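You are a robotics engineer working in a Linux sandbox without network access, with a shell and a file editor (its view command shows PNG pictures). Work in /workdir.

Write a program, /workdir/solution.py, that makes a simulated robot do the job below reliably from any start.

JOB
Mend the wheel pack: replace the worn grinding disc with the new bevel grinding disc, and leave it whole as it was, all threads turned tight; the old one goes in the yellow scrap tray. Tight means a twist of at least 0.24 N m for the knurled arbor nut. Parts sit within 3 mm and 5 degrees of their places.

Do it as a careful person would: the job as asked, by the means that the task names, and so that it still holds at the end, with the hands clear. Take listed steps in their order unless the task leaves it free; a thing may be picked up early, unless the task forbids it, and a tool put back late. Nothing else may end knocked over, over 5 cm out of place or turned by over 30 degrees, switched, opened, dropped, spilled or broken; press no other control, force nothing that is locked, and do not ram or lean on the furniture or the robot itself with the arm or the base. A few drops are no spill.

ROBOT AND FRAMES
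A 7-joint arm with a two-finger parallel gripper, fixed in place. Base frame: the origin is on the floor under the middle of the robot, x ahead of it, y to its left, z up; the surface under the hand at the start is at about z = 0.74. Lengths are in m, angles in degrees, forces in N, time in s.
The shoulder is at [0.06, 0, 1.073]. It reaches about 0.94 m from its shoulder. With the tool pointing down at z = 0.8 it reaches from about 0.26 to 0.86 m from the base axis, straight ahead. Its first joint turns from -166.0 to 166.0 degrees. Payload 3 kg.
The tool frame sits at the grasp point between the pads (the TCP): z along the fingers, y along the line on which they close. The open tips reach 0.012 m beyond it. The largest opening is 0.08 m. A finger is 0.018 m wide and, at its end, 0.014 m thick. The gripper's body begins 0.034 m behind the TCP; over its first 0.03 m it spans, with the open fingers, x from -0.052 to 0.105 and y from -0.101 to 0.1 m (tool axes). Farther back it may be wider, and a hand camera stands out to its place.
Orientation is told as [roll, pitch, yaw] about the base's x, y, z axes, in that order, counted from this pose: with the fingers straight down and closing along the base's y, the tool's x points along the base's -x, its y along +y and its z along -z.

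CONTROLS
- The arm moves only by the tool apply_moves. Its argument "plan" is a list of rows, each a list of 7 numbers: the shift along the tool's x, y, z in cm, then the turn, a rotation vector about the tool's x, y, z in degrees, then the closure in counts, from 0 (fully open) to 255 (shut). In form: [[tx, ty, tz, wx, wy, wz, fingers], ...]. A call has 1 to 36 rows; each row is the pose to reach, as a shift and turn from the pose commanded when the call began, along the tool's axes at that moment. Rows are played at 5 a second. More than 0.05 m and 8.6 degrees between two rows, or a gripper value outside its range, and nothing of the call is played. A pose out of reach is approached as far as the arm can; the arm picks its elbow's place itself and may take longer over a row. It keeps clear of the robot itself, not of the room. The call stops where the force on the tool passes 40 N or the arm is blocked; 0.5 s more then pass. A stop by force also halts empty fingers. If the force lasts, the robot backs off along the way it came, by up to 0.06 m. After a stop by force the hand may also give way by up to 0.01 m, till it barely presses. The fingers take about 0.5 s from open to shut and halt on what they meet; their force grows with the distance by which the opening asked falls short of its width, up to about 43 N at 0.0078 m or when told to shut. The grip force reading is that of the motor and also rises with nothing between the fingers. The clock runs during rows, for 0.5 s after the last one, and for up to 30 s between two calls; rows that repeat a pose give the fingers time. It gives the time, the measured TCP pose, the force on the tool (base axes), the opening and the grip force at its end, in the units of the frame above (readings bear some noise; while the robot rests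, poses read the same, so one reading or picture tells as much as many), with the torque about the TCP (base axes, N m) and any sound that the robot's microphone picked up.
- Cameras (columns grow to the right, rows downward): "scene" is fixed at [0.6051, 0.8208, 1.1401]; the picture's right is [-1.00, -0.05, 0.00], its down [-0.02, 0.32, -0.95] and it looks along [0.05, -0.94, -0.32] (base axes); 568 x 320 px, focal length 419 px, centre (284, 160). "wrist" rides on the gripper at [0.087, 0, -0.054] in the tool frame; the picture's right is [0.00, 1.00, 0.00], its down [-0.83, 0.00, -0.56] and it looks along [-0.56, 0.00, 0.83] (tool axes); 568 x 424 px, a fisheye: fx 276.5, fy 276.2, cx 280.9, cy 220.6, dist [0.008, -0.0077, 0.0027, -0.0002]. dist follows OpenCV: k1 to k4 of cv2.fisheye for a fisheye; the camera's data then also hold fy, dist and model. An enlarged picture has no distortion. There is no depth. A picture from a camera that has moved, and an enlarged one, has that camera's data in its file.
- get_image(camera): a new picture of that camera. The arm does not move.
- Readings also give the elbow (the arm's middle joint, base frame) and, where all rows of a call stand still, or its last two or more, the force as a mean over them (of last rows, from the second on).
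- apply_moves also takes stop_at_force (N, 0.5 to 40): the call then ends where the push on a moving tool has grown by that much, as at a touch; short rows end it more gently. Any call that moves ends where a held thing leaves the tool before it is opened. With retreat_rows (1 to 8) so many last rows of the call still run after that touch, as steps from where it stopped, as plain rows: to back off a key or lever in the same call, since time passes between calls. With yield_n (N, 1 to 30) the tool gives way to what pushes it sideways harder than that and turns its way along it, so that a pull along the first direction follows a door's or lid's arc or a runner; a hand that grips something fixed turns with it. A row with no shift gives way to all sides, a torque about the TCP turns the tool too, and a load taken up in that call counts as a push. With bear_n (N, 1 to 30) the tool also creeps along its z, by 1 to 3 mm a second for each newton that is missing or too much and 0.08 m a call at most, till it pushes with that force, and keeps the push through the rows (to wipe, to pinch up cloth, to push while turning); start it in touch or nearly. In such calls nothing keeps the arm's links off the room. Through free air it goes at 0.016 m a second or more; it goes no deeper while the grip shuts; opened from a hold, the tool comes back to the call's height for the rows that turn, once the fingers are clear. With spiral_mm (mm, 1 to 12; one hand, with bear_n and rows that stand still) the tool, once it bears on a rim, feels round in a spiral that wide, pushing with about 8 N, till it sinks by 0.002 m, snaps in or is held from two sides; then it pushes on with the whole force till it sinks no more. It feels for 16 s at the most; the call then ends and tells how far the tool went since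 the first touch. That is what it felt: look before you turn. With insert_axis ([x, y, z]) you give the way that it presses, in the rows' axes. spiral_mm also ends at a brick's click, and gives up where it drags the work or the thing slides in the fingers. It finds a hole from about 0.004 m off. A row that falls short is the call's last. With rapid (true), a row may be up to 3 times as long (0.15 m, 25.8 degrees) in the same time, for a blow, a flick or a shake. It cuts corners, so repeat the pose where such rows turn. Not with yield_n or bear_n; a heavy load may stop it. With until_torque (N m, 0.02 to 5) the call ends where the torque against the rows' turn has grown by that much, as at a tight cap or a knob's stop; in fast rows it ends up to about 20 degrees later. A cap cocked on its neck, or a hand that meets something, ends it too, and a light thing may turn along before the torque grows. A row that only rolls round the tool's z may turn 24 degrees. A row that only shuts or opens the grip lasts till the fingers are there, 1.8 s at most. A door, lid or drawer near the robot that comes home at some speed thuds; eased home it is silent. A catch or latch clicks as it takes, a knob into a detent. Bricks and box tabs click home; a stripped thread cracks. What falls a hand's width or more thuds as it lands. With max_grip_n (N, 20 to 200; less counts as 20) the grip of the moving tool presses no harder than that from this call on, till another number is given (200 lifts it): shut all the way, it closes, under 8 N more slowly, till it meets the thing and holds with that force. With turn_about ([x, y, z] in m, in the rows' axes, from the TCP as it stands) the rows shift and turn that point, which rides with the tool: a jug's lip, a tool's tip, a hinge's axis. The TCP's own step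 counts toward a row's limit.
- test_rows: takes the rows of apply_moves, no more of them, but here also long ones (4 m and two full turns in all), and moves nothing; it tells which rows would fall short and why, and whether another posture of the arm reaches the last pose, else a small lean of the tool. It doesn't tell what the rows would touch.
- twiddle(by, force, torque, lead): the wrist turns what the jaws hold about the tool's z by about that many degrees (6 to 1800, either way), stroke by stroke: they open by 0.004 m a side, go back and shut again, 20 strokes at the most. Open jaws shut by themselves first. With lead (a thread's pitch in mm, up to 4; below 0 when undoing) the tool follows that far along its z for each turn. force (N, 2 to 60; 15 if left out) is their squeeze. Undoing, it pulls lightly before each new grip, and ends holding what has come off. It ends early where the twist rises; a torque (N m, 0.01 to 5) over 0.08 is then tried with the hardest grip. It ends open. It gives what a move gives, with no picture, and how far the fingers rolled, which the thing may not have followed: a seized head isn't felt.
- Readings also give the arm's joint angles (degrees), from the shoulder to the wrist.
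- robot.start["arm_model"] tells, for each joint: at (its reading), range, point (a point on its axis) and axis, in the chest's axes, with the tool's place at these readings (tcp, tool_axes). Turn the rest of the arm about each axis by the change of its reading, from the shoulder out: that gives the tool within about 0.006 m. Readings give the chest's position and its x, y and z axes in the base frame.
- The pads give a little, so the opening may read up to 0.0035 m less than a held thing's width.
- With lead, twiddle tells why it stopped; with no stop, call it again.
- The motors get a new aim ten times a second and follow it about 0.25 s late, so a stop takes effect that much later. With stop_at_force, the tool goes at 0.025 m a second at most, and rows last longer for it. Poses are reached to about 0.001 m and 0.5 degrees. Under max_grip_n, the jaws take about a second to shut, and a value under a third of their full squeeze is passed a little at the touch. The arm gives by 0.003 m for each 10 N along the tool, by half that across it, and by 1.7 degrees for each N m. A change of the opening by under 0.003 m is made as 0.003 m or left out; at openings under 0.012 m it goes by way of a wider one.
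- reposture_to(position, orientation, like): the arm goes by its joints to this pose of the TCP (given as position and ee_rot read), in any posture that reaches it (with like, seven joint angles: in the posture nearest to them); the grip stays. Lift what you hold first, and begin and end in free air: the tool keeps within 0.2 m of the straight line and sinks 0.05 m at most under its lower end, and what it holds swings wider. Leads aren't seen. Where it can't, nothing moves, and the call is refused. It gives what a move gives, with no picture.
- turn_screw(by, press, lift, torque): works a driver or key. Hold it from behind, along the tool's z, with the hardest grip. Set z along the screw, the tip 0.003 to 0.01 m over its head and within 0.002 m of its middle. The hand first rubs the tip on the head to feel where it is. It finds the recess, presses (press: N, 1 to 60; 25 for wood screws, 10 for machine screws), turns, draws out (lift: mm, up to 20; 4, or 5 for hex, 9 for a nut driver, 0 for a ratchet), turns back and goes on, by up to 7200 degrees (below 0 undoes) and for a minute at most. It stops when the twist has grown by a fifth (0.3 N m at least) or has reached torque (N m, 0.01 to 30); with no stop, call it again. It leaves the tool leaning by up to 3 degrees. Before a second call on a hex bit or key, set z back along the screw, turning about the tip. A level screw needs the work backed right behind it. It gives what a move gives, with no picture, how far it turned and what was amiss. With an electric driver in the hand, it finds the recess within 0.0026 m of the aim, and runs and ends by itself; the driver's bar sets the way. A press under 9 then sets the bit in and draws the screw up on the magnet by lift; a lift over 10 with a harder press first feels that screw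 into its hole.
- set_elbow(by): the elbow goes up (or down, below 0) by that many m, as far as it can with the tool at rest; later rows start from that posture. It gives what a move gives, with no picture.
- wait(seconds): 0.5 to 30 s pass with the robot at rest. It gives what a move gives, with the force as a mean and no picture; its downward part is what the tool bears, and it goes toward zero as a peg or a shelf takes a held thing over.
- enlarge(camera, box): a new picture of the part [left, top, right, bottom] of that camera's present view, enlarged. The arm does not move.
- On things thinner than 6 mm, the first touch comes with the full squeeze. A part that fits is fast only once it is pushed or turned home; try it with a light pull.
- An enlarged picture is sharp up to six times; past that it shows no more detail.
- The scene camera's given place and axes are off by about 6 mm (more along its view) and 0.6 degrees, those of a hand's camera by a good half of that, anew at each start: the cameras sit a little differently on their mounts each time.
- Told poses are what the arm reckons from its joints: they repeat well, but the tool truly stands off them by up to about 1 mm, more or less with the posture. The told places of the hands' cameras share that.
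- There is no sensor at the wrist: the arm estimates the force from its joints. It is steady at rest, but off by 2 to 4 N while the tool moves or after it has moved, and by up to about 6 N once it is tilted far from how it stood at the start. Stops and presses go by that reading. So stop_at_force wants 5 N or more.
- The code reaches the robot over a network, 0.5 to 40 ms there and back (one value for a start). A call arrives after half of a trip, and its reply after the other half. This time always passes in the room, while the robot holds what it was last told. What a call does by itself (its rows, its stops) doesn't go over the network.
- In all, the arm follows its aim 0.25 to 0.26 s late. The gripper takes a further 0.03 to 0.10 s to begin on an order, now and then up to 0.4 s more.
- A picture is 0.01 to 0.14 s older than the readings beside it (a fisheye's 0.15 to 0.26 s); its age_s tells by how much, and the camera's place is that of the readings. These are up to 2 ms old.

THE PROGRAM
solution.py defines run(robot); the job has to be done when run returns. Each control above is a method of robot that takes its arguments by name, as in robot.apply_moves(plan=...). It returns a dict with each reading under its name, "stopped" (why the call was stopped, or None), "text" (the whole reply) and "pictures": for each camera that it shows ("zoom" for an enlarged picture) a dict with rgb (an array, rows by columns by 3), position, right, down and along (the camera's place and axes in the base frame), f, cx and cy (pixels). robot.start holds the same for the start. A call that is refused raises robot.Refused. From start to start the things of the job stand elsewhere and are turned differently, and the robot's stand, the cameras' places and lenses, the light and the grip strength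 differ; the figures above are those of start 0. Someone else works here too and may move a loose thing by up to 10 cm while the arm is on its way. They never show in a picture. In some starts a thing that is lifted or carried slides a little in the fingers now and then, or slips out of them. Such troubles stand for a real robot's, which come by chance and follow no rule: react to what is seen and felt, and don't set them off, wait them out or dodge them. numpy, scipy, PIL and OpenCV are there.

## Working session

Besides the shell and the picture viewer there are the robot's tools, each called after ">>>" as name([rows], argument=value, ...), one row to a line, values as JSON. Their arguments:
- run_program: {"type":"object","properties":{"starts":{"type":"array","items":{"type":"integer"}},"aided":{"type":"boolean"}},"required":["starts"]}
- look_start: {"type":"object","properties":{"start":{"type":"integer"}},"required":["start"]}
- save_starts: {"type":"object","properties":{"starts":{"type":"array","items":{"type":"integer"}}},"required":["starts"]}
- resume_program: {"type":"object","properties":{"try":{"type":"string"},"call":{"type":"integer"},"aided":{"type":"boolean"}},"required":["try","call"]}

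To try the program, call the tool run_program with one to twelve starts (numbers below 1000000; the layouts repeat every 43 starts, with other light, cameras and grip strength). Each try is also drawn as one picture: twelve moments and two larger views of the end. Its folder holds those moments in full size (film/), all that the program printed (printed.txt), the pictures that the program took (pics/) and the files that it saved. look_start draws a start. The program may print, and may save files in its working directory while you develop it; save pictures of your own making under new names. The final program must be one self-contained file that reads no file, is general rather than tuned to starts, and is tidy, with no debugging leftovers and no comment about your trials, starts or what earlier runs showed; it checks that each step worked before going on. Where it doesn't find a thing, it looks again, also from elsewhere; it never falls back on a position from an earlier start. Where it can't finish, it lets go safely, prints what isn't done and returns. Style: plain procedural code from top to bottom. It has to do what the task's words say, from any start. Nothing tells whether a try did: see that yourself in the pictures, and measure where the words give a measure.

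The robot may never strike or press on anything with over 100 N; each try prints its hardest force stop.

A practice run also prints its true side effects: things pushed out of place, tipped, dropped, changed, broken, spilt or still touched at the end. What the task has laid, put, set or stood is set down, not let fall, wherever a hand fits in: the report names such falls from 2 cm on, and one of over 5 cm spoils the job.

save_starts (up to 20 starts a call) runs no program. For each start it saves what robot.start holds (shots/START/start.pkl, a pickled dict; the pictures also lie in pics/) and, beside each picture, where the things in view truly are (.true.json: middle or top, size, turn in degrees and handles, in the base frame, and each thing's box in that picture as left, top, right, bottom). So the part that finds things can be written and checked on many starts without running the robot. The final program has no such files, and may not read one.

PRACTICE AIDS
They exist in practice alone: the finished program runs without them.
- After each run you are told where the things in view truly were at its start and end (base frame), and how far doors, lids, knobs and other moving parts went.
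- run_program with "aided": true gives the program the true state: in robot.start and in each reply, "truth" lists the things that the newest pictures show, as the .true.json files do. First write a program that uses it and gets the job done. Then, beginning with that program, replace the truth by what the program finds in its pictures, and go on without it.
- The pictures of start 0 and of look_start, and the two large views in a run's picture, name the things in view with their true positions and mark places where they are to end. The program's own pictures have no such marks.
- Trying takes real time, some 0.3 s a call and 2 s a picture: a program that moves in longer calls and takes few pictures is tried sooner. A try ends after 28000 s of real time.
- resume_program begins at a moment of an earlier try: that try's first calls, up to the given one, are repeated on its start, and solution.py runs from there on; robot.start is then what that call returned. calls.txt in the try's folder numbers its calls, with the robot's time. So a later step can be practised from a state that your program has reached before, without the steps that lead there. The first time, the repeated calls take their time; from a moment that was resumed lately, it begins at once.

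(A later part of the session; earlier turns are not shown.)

```bash
cd /workdir && cat src/d_map.py src/f_find.py; ls runs/051_start129 runs/051_start129/film | head -40; grep -n "STEP\|PRINT" runs/051_start129/log.txt | head -40
```

```text
# ---------------------------------------------------------------- the table from above

def ground(middle, z, half):
    """A square grid of points at height z, CELL apart."""
    ticks = np.arange(-half, half + 1e-6, CELL)
    return np.stack(np.broadcast_arrays(middle[0] + ticks[None, :], middle[1] + ticks[:, None], z), -1)


def from_above(cam, channel, grid):
    """A channel of the picture laid on a grid; NaN where the grid isn't seen."""
    uv = project(cam, grid)
    return np.where(sample(cam["clear"], uv) > 0, sample(cam[channel], uv), np.nan).astype(np.float32)


def match_sides(views, grid, sides, angles, cap):
    """Best place for a set of straight edges: (middle, angle, score from 0 to 1).

    A side is (axis of its normal, offset along it, its middle, its length, weight) in the thing's
    own axes; the weight is above 0 where the view rises along that axis. A side whose middle is
    not 0 marks where an edge must have ended, and can only lower the score.
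    """
    slopes = []
    for view in views:
        slopes.append([np.roll(view, -2, axis) - np.roll(view, 2, axis) for axis in (1, 0)])
    seen = np.isfinite(slopes).all(1, keepdims=True)
    slopes = np.where(seen, slopes, 0)
    slopes *= np.minimum(1, cap / (np.linalg.norm(slopes, axis=1, keepdims=True) + 1e-6)) / cap
    gx, gy = np.float32(slopes.sum(0) / np.maximum(seen.sum(0), 1))
    size = len(grid)
    centre = (size - 1) / 2
    full = sum(abs(w) * length for _, _, middle, length, w in sides if middle == 0)

    def best_at(angle):
        c, s = np.cos(np.radians(angle)), np.sin(np.radians(angle))
        back = np.array([[c, -s, centre * (1 - c + s)], [s, c, centre * (1 - s - c)]])
        square = [cv2.warpAffine(np.float32(g), back, (size, size), flags=cv2.INTER_LINEAR | cv2.WARP_INVERSE_MAP)
                  for g in (c * gx + s * gy, c * gy - s * gx)]
        score = 0
        for axis, offset, middle, length, weight in sides:
            cells = int(length / CELL) | 1
            line = cv2.blur(square[axis], (cells, 1) if axis else (1, cells), borderType=cv2.BORDER_CONSTANT)
            shift = (middle, offset) if axis else (offset, middle)
            slide = np.array([[1, 0, -shift[0] / CELL], [0, 1, -shift[1] / CELL]])
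            share = weight * length / full * cv2.warpAffine(line, slide, (size, size))
            score = score + (share if middle == 0 else np.minimum(share, 0))
        _, top, _, (u, v) = cv2.minMaxLoc(cv2.GaussianBlur(score, (0, 0), 1.0))
        return grid[0, 0, :2] + CELL * (back @ (u, v, 1)), angle, top

    rough = max((best_at(angle) for angle in angles), key=lambda found: found[2])
    return max((best_at(rough[1] + d) for d in np.arange(-2, 2.1, 0.5)), key=lambda found: found[2])


def rectangle(length, width):
    """The sides of a rectangle that is brighter than its ground."""
    return [(0, -length / 2, 0, width, 1), (0, length / 2, 0, width, -1),
            (1, -width / 2, 0, length, 1), (1, width / 2, 0, length, -1)]


def steepness(view):
    """How much a view from above changes over a few cells."""
    smooth = cv2.GaussianBlur(view, (0, 0), 1.0)
    return np.hypot(*[np.roll(smooth, -2, axis) - np.roll(smooth, 2, axis) for axis in (0, 1)])


def ring_mean(view, inner, outer):
    """Mean of a view from above over a ring round each cell."""
    ticks = np.arange(-int(outer / CELL), int(outer / CELL) + 1) * CELL
    distance = np.hypot(ticks[:, None], ticks[None, :])
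    ring = np.float32((distance >= inner) & (distance <= outer))
    return cv2.filter2D(np.float32(view), -1, ring / ring.sum())


def arbor_in(cam):
    """Where a picture shows the pack's green and brown discs above its dark base, or None."""
    grid = ground((0.4, 0.1), TABLE, 0.8)[::2, ::2]
    toward = np.arctan2(cam["position"][1] - grid[..., 1], cam["position"][0] - grid[..., 0])
    votes = 1.0
    for radius, height, likeness in ((0.028, 0.064, -cam["red"] / 0.25), (0.027, 0.101, cam["red"] / 0.3),
                                     (0.028, 0.064, -cam["grey"] / 0.5), (0.052, 0.015, -cam["grey"] / 0.3)):
        likeness = np.float32(np.clip(likeness, 0, 1) * cam["clear"])
        rims = [grid + np.stack(np.broadcast_arrays(radius * np.cos(toward + turn), radius * np.sin(toward + turn),
                                                    height), -1) for turn in (-0.7, 0, 0.7)]
        votes = votes * np.mean([sample(likeness, project(cam, rim)) for rim in rims], 0)
    return grid[votes > 0.9 * votes.max()].mean(0) if votes.max() > 0.3 else None


def likely_spots(cams, part, around, half):
    """The places on the table, best first, where the pictures show a lone thing of the part's size and tint."""
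    grid = ground(around, TABLE + 0.014, half)
    radius, score = part["radius"], 0
    for cam in cams:
        grey, red, blue = (from_above(cam, channel, grid) for channel in ("grey", "red", "blue"))
        busy = np.clip(np.nan_to_num(steepness(grey) + steepness(blue)) / 0.3 - 0.15, 0, 1)
        lone = ring_mean(busy, 0, radius) - 0.7 * ring_mean(busy, radius + 0.014, radius + 0.026)
        tinted = has_colour(part, red, blue)
        flat = ring_mean(tinted, part["face"] - 0.003, part["face"] + 0.003) * ring_mean(blue > YELLOW, 0.008, 0.014)
        on_edge = np.minimum(ring_mean(tinted, 0, radius) / 0.3, 1)
        score = np.maximum(score, lone * np.maximum(flat ** 2, 0.4 * on_edge))
    out = distance_out(np.moveaxis(grid, 2, 0))
    peaks = (score == ndimage.maximum_filter(score, 21)) & (score > 0.12) & (out > 0.22) & (out < 0.9)
    away = np.linalg.norm(grid[peaks][:, :2] - around[:2], axis=1)
    rank = score[peaks] - 0.5 * away + 0.3 * (away < 0.025)
    return list(grid[peaks][np.argsort(-rank)])


def bare_spots(cam):
    """Places of bare table near the arbor, each with a cost: lowest for wide room far from the table's edge."""
    arbor = state["arbor"]
    grid = ground(arbor, TABLE, 0.34)
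    grey, red, blue = (from_above(cam, channel, grid) for channel in ("grey", "red", "blue"))
    plain = (steepness(grey) < 0.07) & (np.hypot(red, blue) < 0.15)
    areas, _ = ndimage.label(plain)
    away = np.linalg.norm(grid - arbor, axis=2)
    beside = areas[plain & (away < 0.13)]
    if len(beside) == 0:
        return []
    room = ndimage.distance_transform_edt(np.pad(areas == np.bincount(beside).argmax(), 1))[1:-1, 1:-1] * CELL
    wish = polar(max(distance_out(arbor) - 0.14, 0.36), azimuth(arbor), TABLE)
    cost = 10 * np.linalg.norm(grid - wish, axis=2) + 15 * (away - 0.14) + 100 * np.maximum(0.06 - room, 0)
    out = distance_out(np.moveaxis(grid, 2, 0))
    good = (room > 0.04) & (away > 0.14) & (out > 0.33) & (out < 0.76)
    good[np.arange(len(grid)) % 5 > 0] = good[:, np.arange(len(grid)) % 5 > 0] = False
    return sorted(zip(cost[good], grid[good]), key=lambda spot: spot[0])


# ---------------------------------------------------------------- finding things

def on_arbor(place):
    return place[2] > TABLE + 0.09


def middle_of(part, foot, axis):
    return foot + part["height"] / 2 * axis


def middle_height(part, axis):
    """How high a part's middle stands over what it rests on."""
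    return part["radius"] * np.hypot(*axis[:2]) + part["height"] / 2 * abs(axis[2])


def look_from(place, back=0.0, z=CRUISE, spin=0, aside=0):
    """Takes the hand over a place, or so far short of it and so many degrees aside."""
    heading = azimuth(place) + aside
    travel(polar(np.clip(distance_out(place) - back, 0.38, 0.785), heading, z), tool_axes(heading + spin))


def is_reversed(cam, part, foot, axis, guess):
    """Whether a loose part lies the other way round than its fit says; where that doesn't show, the guess holds."""
    if abs(axis[2]) > 0.6 and part is not NUT:
        return part is not NEW and axis[2] < 0      # for the flange and the scrap, either side will do
    face_shows = abs(axis[2]) > 0.9 and abs(unit(cam["position"] - foot) @ axis) > 0.72 and not on_arbor(foot)
    if face_shows and part["name"] in state["tumbled"]:
        return shows_underside(cam, foot, axis) == (axis[2] > 0)
    return axis @ guess < -0.8


def along_sight(cam, point, z):
    """The point at height z that the camera sees in line with the given one."""
    eye = cam["position"]
    return eye + (point - eye) * (z - eye[2]) / (point[2] - eye[2])


def sight(part, foot, reach, axes=None, in_hand=False):
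    """Looks closely for a part near a guessed foot. Gives a Sighting or None.

    It may lie along any of the given axes, the likeliest first; without them, it sits straight on the arbor.
    """
    mounted = axes is None
    axes = axes or [UP]
    middle = middle_of(part, foot, axes[0])
    cam = close_view(middle, part["radius"] + reach + 0.008, not in_hand)
    guesses = []
    for axis in axes:
        rise = 0 if in_hand else middle_height(part, axis) - middle_height(part, axes[0])
        guesses.append((along_sight(cam, middle, middle[2] + rise) - part["height"] / 2 * axis, axis))
    shape = part
    if on_arbor(foot) and not in_hand and part is not NUT:
        stud = [(0.0065 if z > 0.146 else 0.0105, TABLE + z - foot[2]) for z in np.arange(0.164, 0.122, -0.005)]
        shape = dict(part, covers=part.get("covers", []) + stud)
    fits = [locate(cam, NUT_HOME, guesses, reach, False)] if part is NUT and mounted else []
    if not fits or fits[0][2] < 0.85:
        fits.append(locate(cam, shape, guesses, reach, not mounted))
    foot, axis, share = max(fits, key=lambda fit: fit[2])
    if share < 0.62 or np.linalg.norm(foot - middle) > reach + 0.05 or not has_tint(cam, part, foot, axis):
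        return None
    if not in_hand and not mounted:
        flat = np.sign(axis[2]) * UP
        if angle_between(axis, flat) < np.degrees(0.0015 / part["radius"]):
            foot, axis, _ = fit_rings(cam, shape, foot, flat, False, (0.8, 0.6, 0.6))
        if is_reversed(cam, part, foot, axis, axes[0]):
            foot, axis = foot + part["height"] * axis, -axis
    return Sighting(foot, axis, share, cam)


def find_arbor():
    """Finds the wheel pack roughly, and then from close by."""
    for heading in (None, 30, -20, 80):
        if heading is not None:
            travel(polar(0.45, heading, 1.08), tool_axes(heading))
        place = arbor_in(wide_view())
        if place is None:
            place = arbor_in(prepare(dict(state["robot"].get_image(camera="scene")["pictures"]["scene"])))
        if place is not None:
            look_from(place, 0.14, 1.06)
            place = arbor_in(wide_view())
        if place is not None:
            state["arbor"] = place
            return
    raise Setback("the wheel pack is not in sight")


def calibrate(sightings):
    """Finds the error of the wrist camera's mount from sightings of the nut with the hand turned differently."""
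    def misses(guess):
        top = at_height(state["arbor"][:2] + guess[6:] / 1000, STUD_TOP)
        out = [guess[:3] / 4, guess[3:6] / 0.4]
        for foot, _, _, cam in sightings:
            seen = foot + (STUD_TOP - NUT["seat"]) * UP
            distance = np.linalg.norm(seen - cam["position"])
            true = remounted(cam, guess)
            out.append((project(true, top) - project(cam, seen)) / cam["f"] * distance / 0.00025)
            out.append([(np.linalg.norm(top - true["position"]) / distance - 1) / 0.007])
        return np.concatenate(out)

    fit = optimize.least_squares(misses, np.zeros(8), loss="soft_l1", f_scale=2)
    if np.median(np.abs(fit.fun)) > 2:
        raise Setback("the sightings of the nut disagree")
    state["mount error"] = fit.x[:6]
    state["arbor"] = state["arbor"] + (*fit.x[6:] / 1000, 0)


def survey():
    """Finds the pack, the tray, the new disc and what stands near them, and calibrates the wrist camera."""
    state["mount error"] = np.zeros(6)
    find_arbor()
    cams = [state["wide"]]
    for aside in (-20, 20):
        look_from(state["arbor"], 0.14, 1.06, aside=aside)
        cams.append(wide_view())
    sightings = []
    for spin, z in ((None, None), (135, 0.95), (90, 0.935), (45, 0.925), (-45, CRUISE)):
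        if spin is not None:
            move(at_height(state["arbor"], z), tool_axes(azimuth(state["arbor"]) + spin))
        seen = sight(NUT, at_height(state["arbor"], NUT["seat"]), 0.03)
        if seen:
            sightings.append(seen)
            state["arbor"] = at_height(seen.foot, TABLE)
        elif spin is None:
            raise Setback("the nut is not in sight")
    if len(sightings) < 4:
        raise Setback("the nut is not seen clearly")
    calibrate(sightings)
    arbor = state["arbor"]
    state["places"] = {part["name"]: at_height(arbor, part["seat"]) for part in (NUT, FLANGE, WORN)}
    cams = [remounted(cam, state["mount error"]) for cam in cams]
    map_leaflet(cams)
    map_cap(cams, arbor)
    map_board(cams, arbor, 0.55)
    for aside in (None, 40, -40):
        if aside:
            look_from(arbor, 0.1, 1.06, aside=aside)
            cams.append(wide_view())
        spots = likely_spots(cams, NEW, arbor, 0.5)
        if spots and map_tray(cams, arbor, 0.55):
            state["places"][NEW["name"]] = spots[0]
            return
    raise Setback("the scrap tray or the new disc is not in sight")


def over_pack(spin=0):
    """Takes the hand over the pack and measures its axis anew. Gives the foot of its topmost part."""
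    mounted = [part for part in (NUT, FLANGE, WORN, NEW) if on_arbor(state["places"][part["name"]])]
    top = (mounted + [SPACER])[0]
    for reach in (0.008, 0.02):
        travel(at_height(state["arbor"], CRUISE), tool_axes(azimuth(state["arbor"]) + spin))
        seen = sight(top, at_height(state["arbor"], top["seat"]), reach)
        if seen:
            foot, _, _, cam = seen
            seated = abs(foot[2] - top["seat"]) < 0.003
            state["arbor"] = at_height(along_sight(cam, foot, top["seat"]) if seated else foot, TABLE)
            return foot
        find_arbor()
    raise Setback(f"the {top['name']} is not seen on the pack")


def caught_on_pack(part):
    """The foot and axis of a part that has fallen on to the pack, or None."""
    travel(at_height(state["arbor"], CRUISE), tool_axes(azimuth(state["arbor"])))
    wide_view()
    for z in (part["seat"], STUD_TOP - 0.016, STUD_TOP):
        seen = sight(part, at_height(state["arbor"], z), 0.012, (UP, -UP))
        if seen:
            middle = middle_of(part, *seen[:2])
            if np.linalg.norm((middle - state["arbor"])[:2]) < 0.012 and middle[2] > part["seat"] + 0.003:
                return seen[:2]
    return None


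def sight_on_table(part, spots, axes):
    """The best sighting of a part that rests on or near the table at one of the spots, or None."""
    sightings = []
    for spot in spots:
        middle = along_sight(state["wide"], spot, TABLE + 0.002 + middle_height(part, axes[0]))
        seen = sight(part, middle - part["height"] / 2 * axes[0], 0.016, axes)
        if seen and -0.012 < middle_of(part, *seen[:2])[2] - TABLE - middle_height(part, seen.axis) < 0.03:
            sightings.append(seen)
            if seen.share > 0.75:
                break
    return max(sightings, key=lambda seen: seen.share, default=None)


def find_loose(part):
    """Looks for a part where it was last, then round about, whichever way it lies. Gives its foot and axis."""
    last, arbor = state["places"][part["name"]], state["arbor"]
    caught = np.linalg.norm((last - arbor)[:2]) < 0.06 and caught_on_pack(part)
    if caught:
        return caught
    axes = [state["lies"].get(part["name"], UP), UP, -UP]
    axes += [turned("z", heading) @ turned("y", tilt) @ UP
             for tilt, step in ((90, 12), (25, 60), (155, 60)) for heading in range(0, 360, step)]
    for place, back, z, spin, aside in ((last, 0, CRUISE, 0, 0), (last, 0.14, 1.06, 0, 0), (arbor, 0.1, 1.06, 0, -20),
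                                        (arbor, 0.1, 1.06, 0, 20), (arbor, -0.1, 1.06, 180, 0),
                                        (arbor, 0, 1.06, 90, 0), (arbor, 0, 1.06, -90, 0)):
        look_from(place, back, z, spin, aside)
        seen = sight_on_table(part, likely_spots([wide_view()], part, last, 0.5)[:6], axes)
        if seen and np.linalg.norm(seen.foot - state["tcp"]) > 0.21:
            look_from(seen.foot)
            wide_view()
            seen = sight_on_table(part, [middle_of(part, *seen[:2])], [seen.axis] + axes)
        if seen:
            state["places"][part["name"]], state["lies"][part["name"]] = seen[:2]
            return seen[:2]
    raise Setback(f"the {part['name']} is not in sight")


def find_tray():
    """Takes the hand over the scrap tray and measures its place anew."""
    for back, z, aside in ((0.02, 0.98, 0), (0.14, 1.06, 0), (0.1, 1.06, 25), (0.1, 1.06, -25)):
        look_from(state["tray"][0], back, z, aside=aside)
        for _ in range(3):
            last = state["tray"][0]
            if not map_tray([wide_view()], last, 0.35):
                break
            if np.linalg.norm(state["tray"][0] - last) < 0.025 and z < 1:
                return
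            z = 0.98
            look_from(state["tray"][0], 0.02, z)
    raise Setback("the scrap tray is not in sight")


def measure_hold(part):
    """Notes how the part sits in the fingers, and tells whether that is straight and true."""
    tcp, axes = state["tcp"], state["axes"]
    offset, axis = state["in hand"]
    if angle_between(axis, -UP) > 45:
        return False
    seen = sight(part, tcp + axes @ offset, 0.008, [axes @ turned("y", lean) @ axis for lean in (0, -20, 20)], True)
    if not seen:
        return False
    offset, axis, eye = (seen.foot - tcp) @ axes, seen.axis @ axes, (seen.cam["position"] - tcp) @ axes
    state["in hand"] = (offset, axis)
    if angle_between(axis, -UP) > np.degrees(0.0013 / part["radius"]) or np.hypot(*offset[:2]) > 0.003:
        return False
    # The grooves of the pads centre a straight part, which tells its distance from the camera.
    middle = middle_of(part, offset, axis)
    middle = eye + (middle - eye) * eye[0] / (eye[0] - middle[0])
    state["in hand"] = ((middle[2] + part["height"] / 2) * UP, -UP)
    return -0.0025 < state["in hand"][0][2] - part["hold"] < 0.005


runs/051_start129:
calls.txt
film
film.png
log.txt
pics
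printed.txt
solution.py
states.pkl

runs/051_start129/film:
00_0s.png
01_12s.png
02_28s.png
03_62s.png
04_119s.png
05_215s.png
06_252s.png
07_285s.png
08_319s.png
09_363s.png
10_434s.png
11_460s.png
1:STEP survey [] call 0
32:STEP lay_aside ['arbor nut'] call 26
33:STEP take_off ['arbor nut'] call 26
72:STEP lay_aside ['clamp flange'] call 61
73:STEP take_off ['clamp flange'] call 61
87:PRINT Setback: the clamp flange slipped out of the fingers.
88:STEP back_off [] call 73
90:STEP lay_aside ['clamp flange'] call 74
91:STEP pick_up ['clamp flange'] call 74
166:PRINT Setback: the hand has no room or reach at the clamp flange's place.
167:STEP back_off [] call 131
170:STEP lay_aside ['clamp flange'] call 133
171:STEP pick_up ['clamp flange'] call 133
179:PRINT Setback: the hand has no room or reach at the clamp flange's place.
180:STEP back_off [] call 138
183:STEP lay_aside ['clamp flange'] call 140
184:STEP pick_up ['clamp flange'] call 140
192:PRINT Setback: the hand has no room or reach at the clamp flange's place.
193:STEP back_off [] call 145
196:STEP lay_aside ['clamp flange'] call 147
197:STEP pick_up ['clamp flange'] call 147
205:PRINT Setback: the hand has no room or reach at the clamp flange's place.
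206:STEP back_off [] call 152
209:STEP lay_aside ['clamp flange'] call 154
210:STEP pick_up ['clamp flange'] call 154
218:PRINT Setback: the hand has no room or reach at the clamp flange's place.
219:STEP back_off [] call 159
222:STEP lay_aside ['clamp flange'] call 161
223:STEP pick_up ['clamp flange'] call 161
257:PRINT Setback: the hand has no room or reach at the clamp flange's place.
258:STEP back_off [] call 188
261:PRINT Not done: take the flange off; put the worn disc in the scrap tray; fit the new disc; put the flange back; screw the nut on; tighten the nut; check the result.
```

```bash
cd /workdir; cat build.py; cat x8.py; cat t33.py
```

```text
import sys,glob,pickle,base64,zlib
parts=sorted(glob.glob('src/[a-g]_*.py'))+([] if 'final' in sys.argv else ['src/z_dev.py'])
s=''.join(open(p).read() for p in parts)
if 'exp' in sys.argv:
    f=sys.argv[2]
    if len(sys.argv)>3:
        run,call,step=sys.argv[3:6]
        blob=base64.b64encode(zlib.compress(pickle.load(open(f'runs/{run}/states.pkl','rb'))[int(call),step])).decode()
        s+=f'\nimport base64,zlib\ndef _load(robot):\n    state.update(_pk.loads(zlib.decompress(base64.b64decode("{blob}"))))\n    state["robot"]=robot; state.setdefault("camera places",[(tool_axes(y),tool_axes(y)@[.0866,0,-.053]+np.median(state.get("camera offsets",[np.zeros(3)]),0)) for y in range(0,360,10)]); state.setdefault("lies",dict()); state.setdefault("tumbled",set()); state["held"]=None; robot.n={call}; note(robot.wait(seconds=0.5)); wide_view()\n'
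    s+='\n'+open(f).read()
open('solution.py','w').write(s)
def put(part,spot,tag):
    if not see_through(fetch,part): return False
    if not measure_hold(part): see_through(lay_aside,part); see_through(fetch,part)
    try: set_down(part,[(0,spot)])
    except Setback as e: print("PUTFAIL",tag,e); see_through(lay_aside,part); return True
    back_off(); _log("PUT",tag,_r(spot))
    state["tumbled"].add(part["name"])
    state["places"][part["name"]]=at_height(spot,TABLE)+(.04,-.04,0); state["lies"][part["name"]]=UP
    n=state["robot"].n; ok=see_through(lay_aside,part); print("CASE",part["name"],tag,ok,state["robot"].n-n)
    return ok
def _run(robot):
    _load(robot)
    A=state["arbor"]; h=azimuth(A); d=lambda a,r,z: at_height(A+r*turned("z",h+180+a)[:,0],z)
    mid,turn=state["tray"]; pegs=state["things"]["board"][0].mean(0)
    for part,cases in PLAN:
        R=part["radius"]
        S={"base":d(30,.032+R,.756),"beside":d(-30,.065+R,.74),"tray":mid+turn@(.064-R,.054-R,0),"wall":mid+turn@(0,-.06,.024),
           "outside":at_height(mid+turn@(0,-.064-R,0),.74),"board":pegs+(.01,.01,0),"base2":d(-20,.034+R,.756)}
        for tag in cases:
            if not put(part,S[tag],tag): return
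PLAN=[(NEW,["base","beside","tray"]),(FLANGE,["base","board","tray","beside"])]
exec(open('u.py').read())
load('045_start112',169); globals()['within_reach']=lambda *a:True
import solution; solution.within_reach=lambda *a:True
A=state['arbor']; h=azimuth(A)
for part in (NUT,FLANGE,NEW):
  for name,axis in (('up',UP),('down',-UP),('edge_rad',None),('edge_tan',None)):
    print(part['name'],name)
    for r,z in ((.04,.756),(.05,.756),(.062+part['radius'],.74),(.075+part['radius'],.74),(.12,.74)):
        s=''
        for a in range(0,360,45):
            d=turned('z',h+180+a)@np.array([1.,0,0]); p=at_height(A+r*d,z)
            ax=axis if axis is not None else d if name=='edge_rad' else np.cross(UP,d)
            foot=p+middle_height(part,ax)*UP-part['height']/2*ax
            try: t,x=plan_grip(part,foot,ax); s+=' %3d/%-4d'%(angle_between(x[:,2],-UP),1000*min(gap_to(q,t,x,part['width']+.013) for q,_ in obstacles(part)))
            except Setback: s+='   --    '
        print('  r=%.3f'%r,s)
```

View /workdir/runs/051_start129/film/11_460s.png

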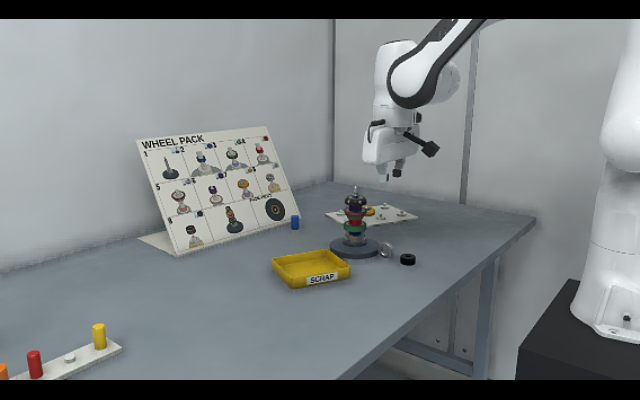

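```bash
cd /workdir && sed -n 72,180p runs/051_start129/log.txt | cut -c1-200; ls runs/051_start129/pics | tail -20; cat u.py
```

```text
STEP lay_aside ['clamp flange'] call 61
STEP take_off ['clamp flange'] call 61
    62 t238 mv1 g97  [0.4789, 0.0046, 0.8154] [-0.3, -0.1, 0.4] F [-1.4, 0.6, -2.5] Tz -0.07 o 0.0496 j [-21, 12, 19, 152, -14, 17, 11] e-0.03  
    63 t239 mv5 g97  [0.4792, 0.0056, 0.9451] [-0.2, -0.2, 0.4] F [0.5, 0.0, -1.9] Tz 0.02 o 0.0496 j [-22, -11, 23, 151, 7, 39, -4] e0.02  
    64 t241 mv4 g97  [0.6188, 0.015, 0.9446] [-0.2, 0.4, 1.5] F [-2.2, 1.1, -1.5] Tz 0.05 o 0.0496 j [-21, 12, 23, 124, -7, 45, 5] e-0.02  
    66 enlarge wrist [204, 163, 340, 299]
  > locate ('clamp flange', [0.6194, 0.0142, 0.8759], 'tilt 0.0 share 0.91', 'tint', True) 0.1s
  > over_pack ([0.6194, 0.0142, 0.8759], [0.6193, 0.0142, 0.74], [-0.4, 1.0, 0.0]) 0.1s
    67 t243 mv2 g97  [0.6196, 0.0143, 0.9138] [-0.1, 0.1, 1.4] F [-1.2, 2.3, 0.4] Tz 0.23 o 0.0496 j [-20, 16, 22, 125, -9, 41, 6] e-0.03  
    68 t243 mv1 g97  [0.6195, 0.0145, 0.9141] [-0.1, 0.1, 1.4] F [-1.2, 2.2, 0.3] Tz 0.23 o 0.0496 j [-20, 16, 22, 125, -9, 41, 6] e-0.03  
    69 t245 mv7 g97 7 [0.6184, 0.0142, 0.8901] [0.2, -0.2, 1.5] F [0.6, 1.4, 0.2] Tz -0.04 o 0.0496 j [-20, 18, 21, 126, -10, 38, 7] e-0.03  
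    70 t247 mv1 g255  [0.6183, 0.0141, 0.8902] [0.2, -0.2, 1.5] F [0.5, 1.2, 0.2] Tz -0.06 o 0.0357 j [-20, 18, 21, 126, -10, 38, 7] e-0.03  
    71 t249 mv9 g255 12 [0.619, 0.014, 0.9264] [0.2, -0.3, 1.5] F [-1.6, -0.1, -3.9] Tz -0.21 o 0.0357 j [-21, 14, 22, 125, -8, 42, 5] e-0.03  
    72 t250 mv1 g255  [0.6192, 0.0142, 0.9457] [0.2, -0.3, 1.5] F [-1.6, 0.9, -2.1] Tz -0.26 o 0.0357 j [-21, 12, 23, 124, -6, 45, 4] e-0.02  
    73 t251 mv4 g255  [0.494, 0.0102, 0.9456] [0.1, 0.1, 1.6] F [-1.3, 2.5, -1.1] Tz -0.12 o 0.0 j [-21, -8, 23, 148, 5, 40, -4] e0.02 stopped in row 4: the held thing left the tool; the commanded pos
PRINT Setback: the clamp flange slipped out of the fingers.
STEP back_off [] call 73
    74 t252 mv1 g226  [0.4942, 0.0102, 0.9456] [0.1, 0.1, 1.6] F [-1.1, 2.3, -1.2] Tz -0.13 o 0.0099 j [-21, -8, 23, 148, 5, 40, -4] e0.02  
STEP lay_aside ['clamp flange'] call 74
STEP pick_up ['clamp flange'] call 74
    75 t253 mv1 g100  [0.4942, 0.0102, 0.9456] [0.1, 0.1, 1.6] F [-1.1, 2.3, -1.2] Tz -0.13 o 0.049 j [-21, -8, 23, 148, 5, 40, -4] e0.02  
    77 get_image wrist 
  > likely_spots [[0.47, 0.002, 0.754], [0.544, -0.004, 0.754], [0.606, 0.012, 0.754], [0.782, 0.038, 0.754]] 0.1s
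    79 enlarge wrist [221, 75, 313, 167]
  > locate ('clamp flange', [0.4722, 0.0005, 0.7595], 'tilt 34.8 share 0.45', 'tint', True) 4.5s
  > sight none 4.6s
    81 enlarge wrist [219, 153, 301, 235]
  > locate ('clamp flange', [0.5374, 0.0103, 0.7548], 'tilt 92.0 share 0.72', 'tint', True) 5.0s
  > sight [0.08, -1.0, -0.03] 5.0s
    83 enlarge wrist [238, 207, 310, 279]
  > locate ('clamp flange', [0.6015, 0.0141, 0.7934], 'tilt 157.5 share 0.41', 'tint', True) 4.9s
  > sight none 5.0s
    85 enlarge wrist [253, 294, 325, 366]
  > locate ('clamp flange', [0.7702, 0.0307, 0.7562], 'tilt 86.4 share 0.31', 'tint', True) 5.1s
  > sight none 5.1s
    87 enlarge wrist [217, 290, 289, 362]
  > locate ('clamp flange', [0.7666, -0.0165, 0.7669], 'tilt 94.3 share 0.48', 'tint', True) 5.3s
  > sight none 5.3s
    89 enlarge wrist [253, 314, 325, 386]
  > locate ('clamp flange', [0.8407, 0.0324, 0.7698], 'tilt 91.2 share 1.00', 'tint', True) 2.9s
  > sight [0.03, -1.0, -0.02] 2.9s
    90 t291 mv9 g100  [0.8405, 0.0326, 0.9456] [-0.1, 0.2, 2.5] F [-0.9, 1.1, -0.9] Tz -0.04 o 0.049 j [-6, 55, 16, 54, -14, 73, 5] e-0.02  
    92 get_image wrist 
    94 enlarge wrist [221, 106, 315, 200]
  > locate ('clamp flange', [0.858, 0.0132, 0.7676], 'tilt 91.5 share 0.08', 'tint', True) 4.4s
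  > sight none 4.5s
    95 t301 mv11 g100  [0.4401, 0.0099, 1.0598] [0.2, 0.0, 1.5] F [-1.8, 2.0, -0.7] Tz -0.15 o 0.049 j [-17, -30, 18, 149, 10, 60, -9] e0.05  
    96 t302 set_elbow {'by': 0.3} [0.4402, 0.0099, 1.0598] [0.2, 0.0, 1.5] F [-1.9, 1.9, -0.6] o 0.049 j [-17, -30, 18, 149, 10, 60, -9] e0.05 None None
    98 get_image wrist 
  > likely_spots [[0.47, 0.0, 0.754], [0.544, -0.006, 0.754], [0.604, 0.014, 0.754], [0.774, 0.026, 0.754]] 0.1s
    100 enlarge wrist [232, 103, 304, 175]
  > locate ('clamp flange', [0.4794, -0.001, 0.7472], 'tilt 21.8 share 0.55', 'tint', True) 4.2s
  > sight none 4.2s
    102 enlarge wrist [227, 152, 299, 224]
  > locate ('clamp flange', [0.5298, -0.0011, 0.7733], 'tilt 89.1 share 0.75', 'tint', True) 4.2s
  > sight [-0.08, 1.0, 0.02] 4.2s
    104 enlarge wrist [240, 186, 312, 258]
  > locate ('clamp flange', [0.6057, 0.0127, 0.774], 'tilt 148.0 share 0.41', 'tint', True) 4.0s
  > sight none 4.0s
    106 enlarge wrist [244, 258, 316, 330]
  > locate ('clamp flange', [0.7612, 0.0074, 0.7535], 'tilt 88.4 share 0.83', 'tint', True) 1.3s
  > sight [-0.02, 1.0, 0.03] 1.3s
    107 t323 mv9 g100  [0.7615, 0.0057, 0.9447] [0.1, -0.2, 0.5] F [0.0, 1.4, -0.1] Tz -0.09 o 0.049 j [-15, 36, 20, 88, -13, 58, 7] e-0.04  
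    109 get_image wrist 
    111 enlarge wrist [237, 98, 331, 192]
  > locate ('clamp flange', [0.7588, 0.0073, 0.7605], 'tilt 88.4 share 0.00', 'tint', True) 4.7s
  > sight none 4.7s
    112 t332 mv9 g100  [0.4951, -0.1452, 1.0613] [0.0, 0.0, -18.7] F [-1.5, 1.2, -2.8] Tz -0.03 o 0.049 j [-30, -15, 11, 136, 3, 58, -2] e0.02  
    114 get_image wrist 
  > likely_spots [[0.47, -0.002, 0.754], [0.544, -0.006, 0.754], [0.706, 0.102, 0.754], [0.734, 0.058, 0.754]] 0.1s
    116 enlarge wrist [341, 35, 413, 107]
  > locate ('clamp flange', [0.4758, -0.0075, 0.769], 'tilt 155.7 share 0.46', 'tint', True) 4.4s
  > sight none 4.5s
    118 enlarge wrist [349, 88, 421, 160]
  > locate ('clamp flange', [0.5358, 0.0113, 0.7561], 'tilt 89.8 share 0.74', 'tint', True) 4.7s
  > sight [0.07, -1.0, 0.0] 4.7s
    120 enlarge wrist [417, 165, 489, 237]
  > locate ('clamp flange', [0.7118, 0.0941, 0.7621], 'tilt 91.5 share 0.60', 'tint', True) 5.1s
  > sight none 5.1s
    122 enlarge wrist [396, 185, 468, 257]
  > locate ('clamp flange', [0.7226, 0.079, 0.7592], 'tilt 164.1 share 0.46', 'tint', True) 4.6s
  > sight none 4.6s
    124 enlarge wrist [326, 127, 398, 199]
  > locate ('clamp flange', [0.605, -0.044, 0.7639], 'tilt 95.2 share 0.35', 'tint', True) 4.7s
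  > sight none 4.7s
    126 enlarge wrist [356, 131, 428, 203]
  > locate ('clamp flange', [0.6199, 0.007, 0.7581], 'tilt 90.5 share 0.30', 'tint', True) 4.9s
  > sight none 4.9s
    127 t370 mv5 g100  [0.5349, 0.0114, 0.9451] [0.0, 0.2, 1.3] F [-0.5, 1.5, -0.9] Tz 0.02 o 0.049 j [-20, -1, 21, 141, 1, 41, 0] e0.00  
    129 get_image wrist 
    131 enlarge wrist [222, 102, 316, 196]
  > locate ('clamp flange', [0.5359, 0.0101, 0.7576], 'tilt 91.7 share 0.65', 'tint', True) 4.7s
  > sight [0.08, -1.0, -0.03] 4.7s
  > match_sides (0.161, [[0.7349, -0.2444], 66.5, 0.3582]) 0.5s
PRINT Setback: the hand has no room or reach at the clamp flange's place.
STEP back_off [] call 131
    132 t378 mv1 g98  [0.5349, 0.0114, 0.945] [0.0, 0.2, 1.3] F [-0.6, 1.6, -1.0] Tz 0.03 o 0.049 j [-20, -1, 21, 141, 1, 41, 0] e0.00  
    133 t379 mv1 g98  [0.5349, 0.0114, 0.945] [0.0, 0.2, 1.3] F [-0.6, 1.6, -1.0] Tz 0.04 o 0.049 j [-20, -1, 21, 141, 1, 41, 0] e0.00  
STEP lay_aside ['clamp flange'] call 133
STEP pick_up ['clamp flange'] call 133
    134 t380 mv1 g100  [0.5349, 0.0114, 0.945] [0.0, 0.2, 1.3] F [-0.6, 1.7, -1.0] Tz 0.04 o 0.049 j [-20, -1, 21, 141, 1, 41, 0] e0.00  
    136 get_image wrist 
  > likely_spots [[0.544, -0.006, 0.754], [0.472, 0.002, 0.754], [0.604, 0.018, 0.754], [0.804, 0.042, 0.754]] 0.1s
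    138 enlarge wrist [211, 110, 303, 202]
  > locate ('clamp flange', [0.5342, -0.0013, 0.7677], 'tilt 89.4 share 0.78', 'tint', True) 1.3s
  > sight [0.08, -1.0, -0.01] 1.4s
  > match_sides (0.161, [[0.7345, -0.2454], 66.0, 0.3572]) 0.6s
PRINT Setback: the hand has no room or reach at the clamp flange's place.
STEP back_off [] call 138
188_zoom.json
188_zoom.png
190_zoom.json
190_zoom.png
192_zoom.json
192_zoom.png
194_zoom.json
194_zoom.png
198_wrist.json
198_wrist.png
200_zoom.json
200_zoom.png
204_wrist.json
204_wrist.png
206_zoom.json
206_zoom.png
209_wrist.json
209_wrist.png
211_zoom.json
211_zoom.png
exec(open('t10.py').read())
import os
def pics(run):
    L=open(f'runs/{run}/log.txt').read().split('\n'); out={}
    for kind,key in (('zoom',' enlarge '),('wrist',' get_image wrist')):
        zs=sorted(glob.glob(f'runs/{run}/pics/*{kind}.png'),key=lambda f:int(os.path.basename(f).split('_')[0])); ns=[int(l.split()[0]) for l in L if key in l]
        out.update(zip(ns[::-1],zs[::-1]))
    return out
def load(run,call=None):
    """state at the last step before call; gives pic(n, opening)"""
    D=pickle.load(open(f'runs/{run}/states.pkl','rb')); k=max([k for k in D if call is None or k[0]<=call],key=lambda k:k[0])
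    state.clear(); state.update(pickle.loads(D[k])); P=pics(run)
    return lambda n,o=.0656,**k: rd(P[n],o,state['mount error'],**k)
import re
def locs(run):
    """logged locate results with picture, opening, mount error"""
    L=open(f'runs/{run}/log.txt').read().split('\n'); P=pics(run); o=.08; err=np.zeros(6); out=[]; n=0; g=0; off=np.zeros(3)
    for i,l in enumerate(L):
        if ' enlarge ' in l: n=int(l.split()[0])
        m=re.search(r' o ([\d.]+) ',l)
        if m: o=float(m[1])
        m=re.search(r' g(\d+) ',l)
        if m: g=int(m[1])
        if '> calibrate' in l: err=np.array(eval(l[l.index('('):l.rindex(')')+1])[0])
        if '> locate' in l:
            v=eval(l[l.index('('):l.rindex(')')+1]); out.append(dict(n=n,name=v[0],f=P[n],foot=np.array(v[1]),o=o,err=err,share=float(v[2].split()[-1]),tilt=float(v[2].split()[1]),shut=g==255,next=L[i+1].strip()))
    return out
def crop(c,p,r,size=400,gamma=.55):
    u,v=project(c,p); r=c['f']*r/np.linalg.norm(p-c['position']); h=size/2
    im=cv2.warpAffine(c['rgb'][:,:,::-1],np.array([[h/r,0,h-u*h/r],[0,h/r,h-v*h/r]]),(size,size),flags=cv2.INTER_CUBIC)
    return np.ascontiguousarray(np.uint8(255*(im/255.)**gamma))
```

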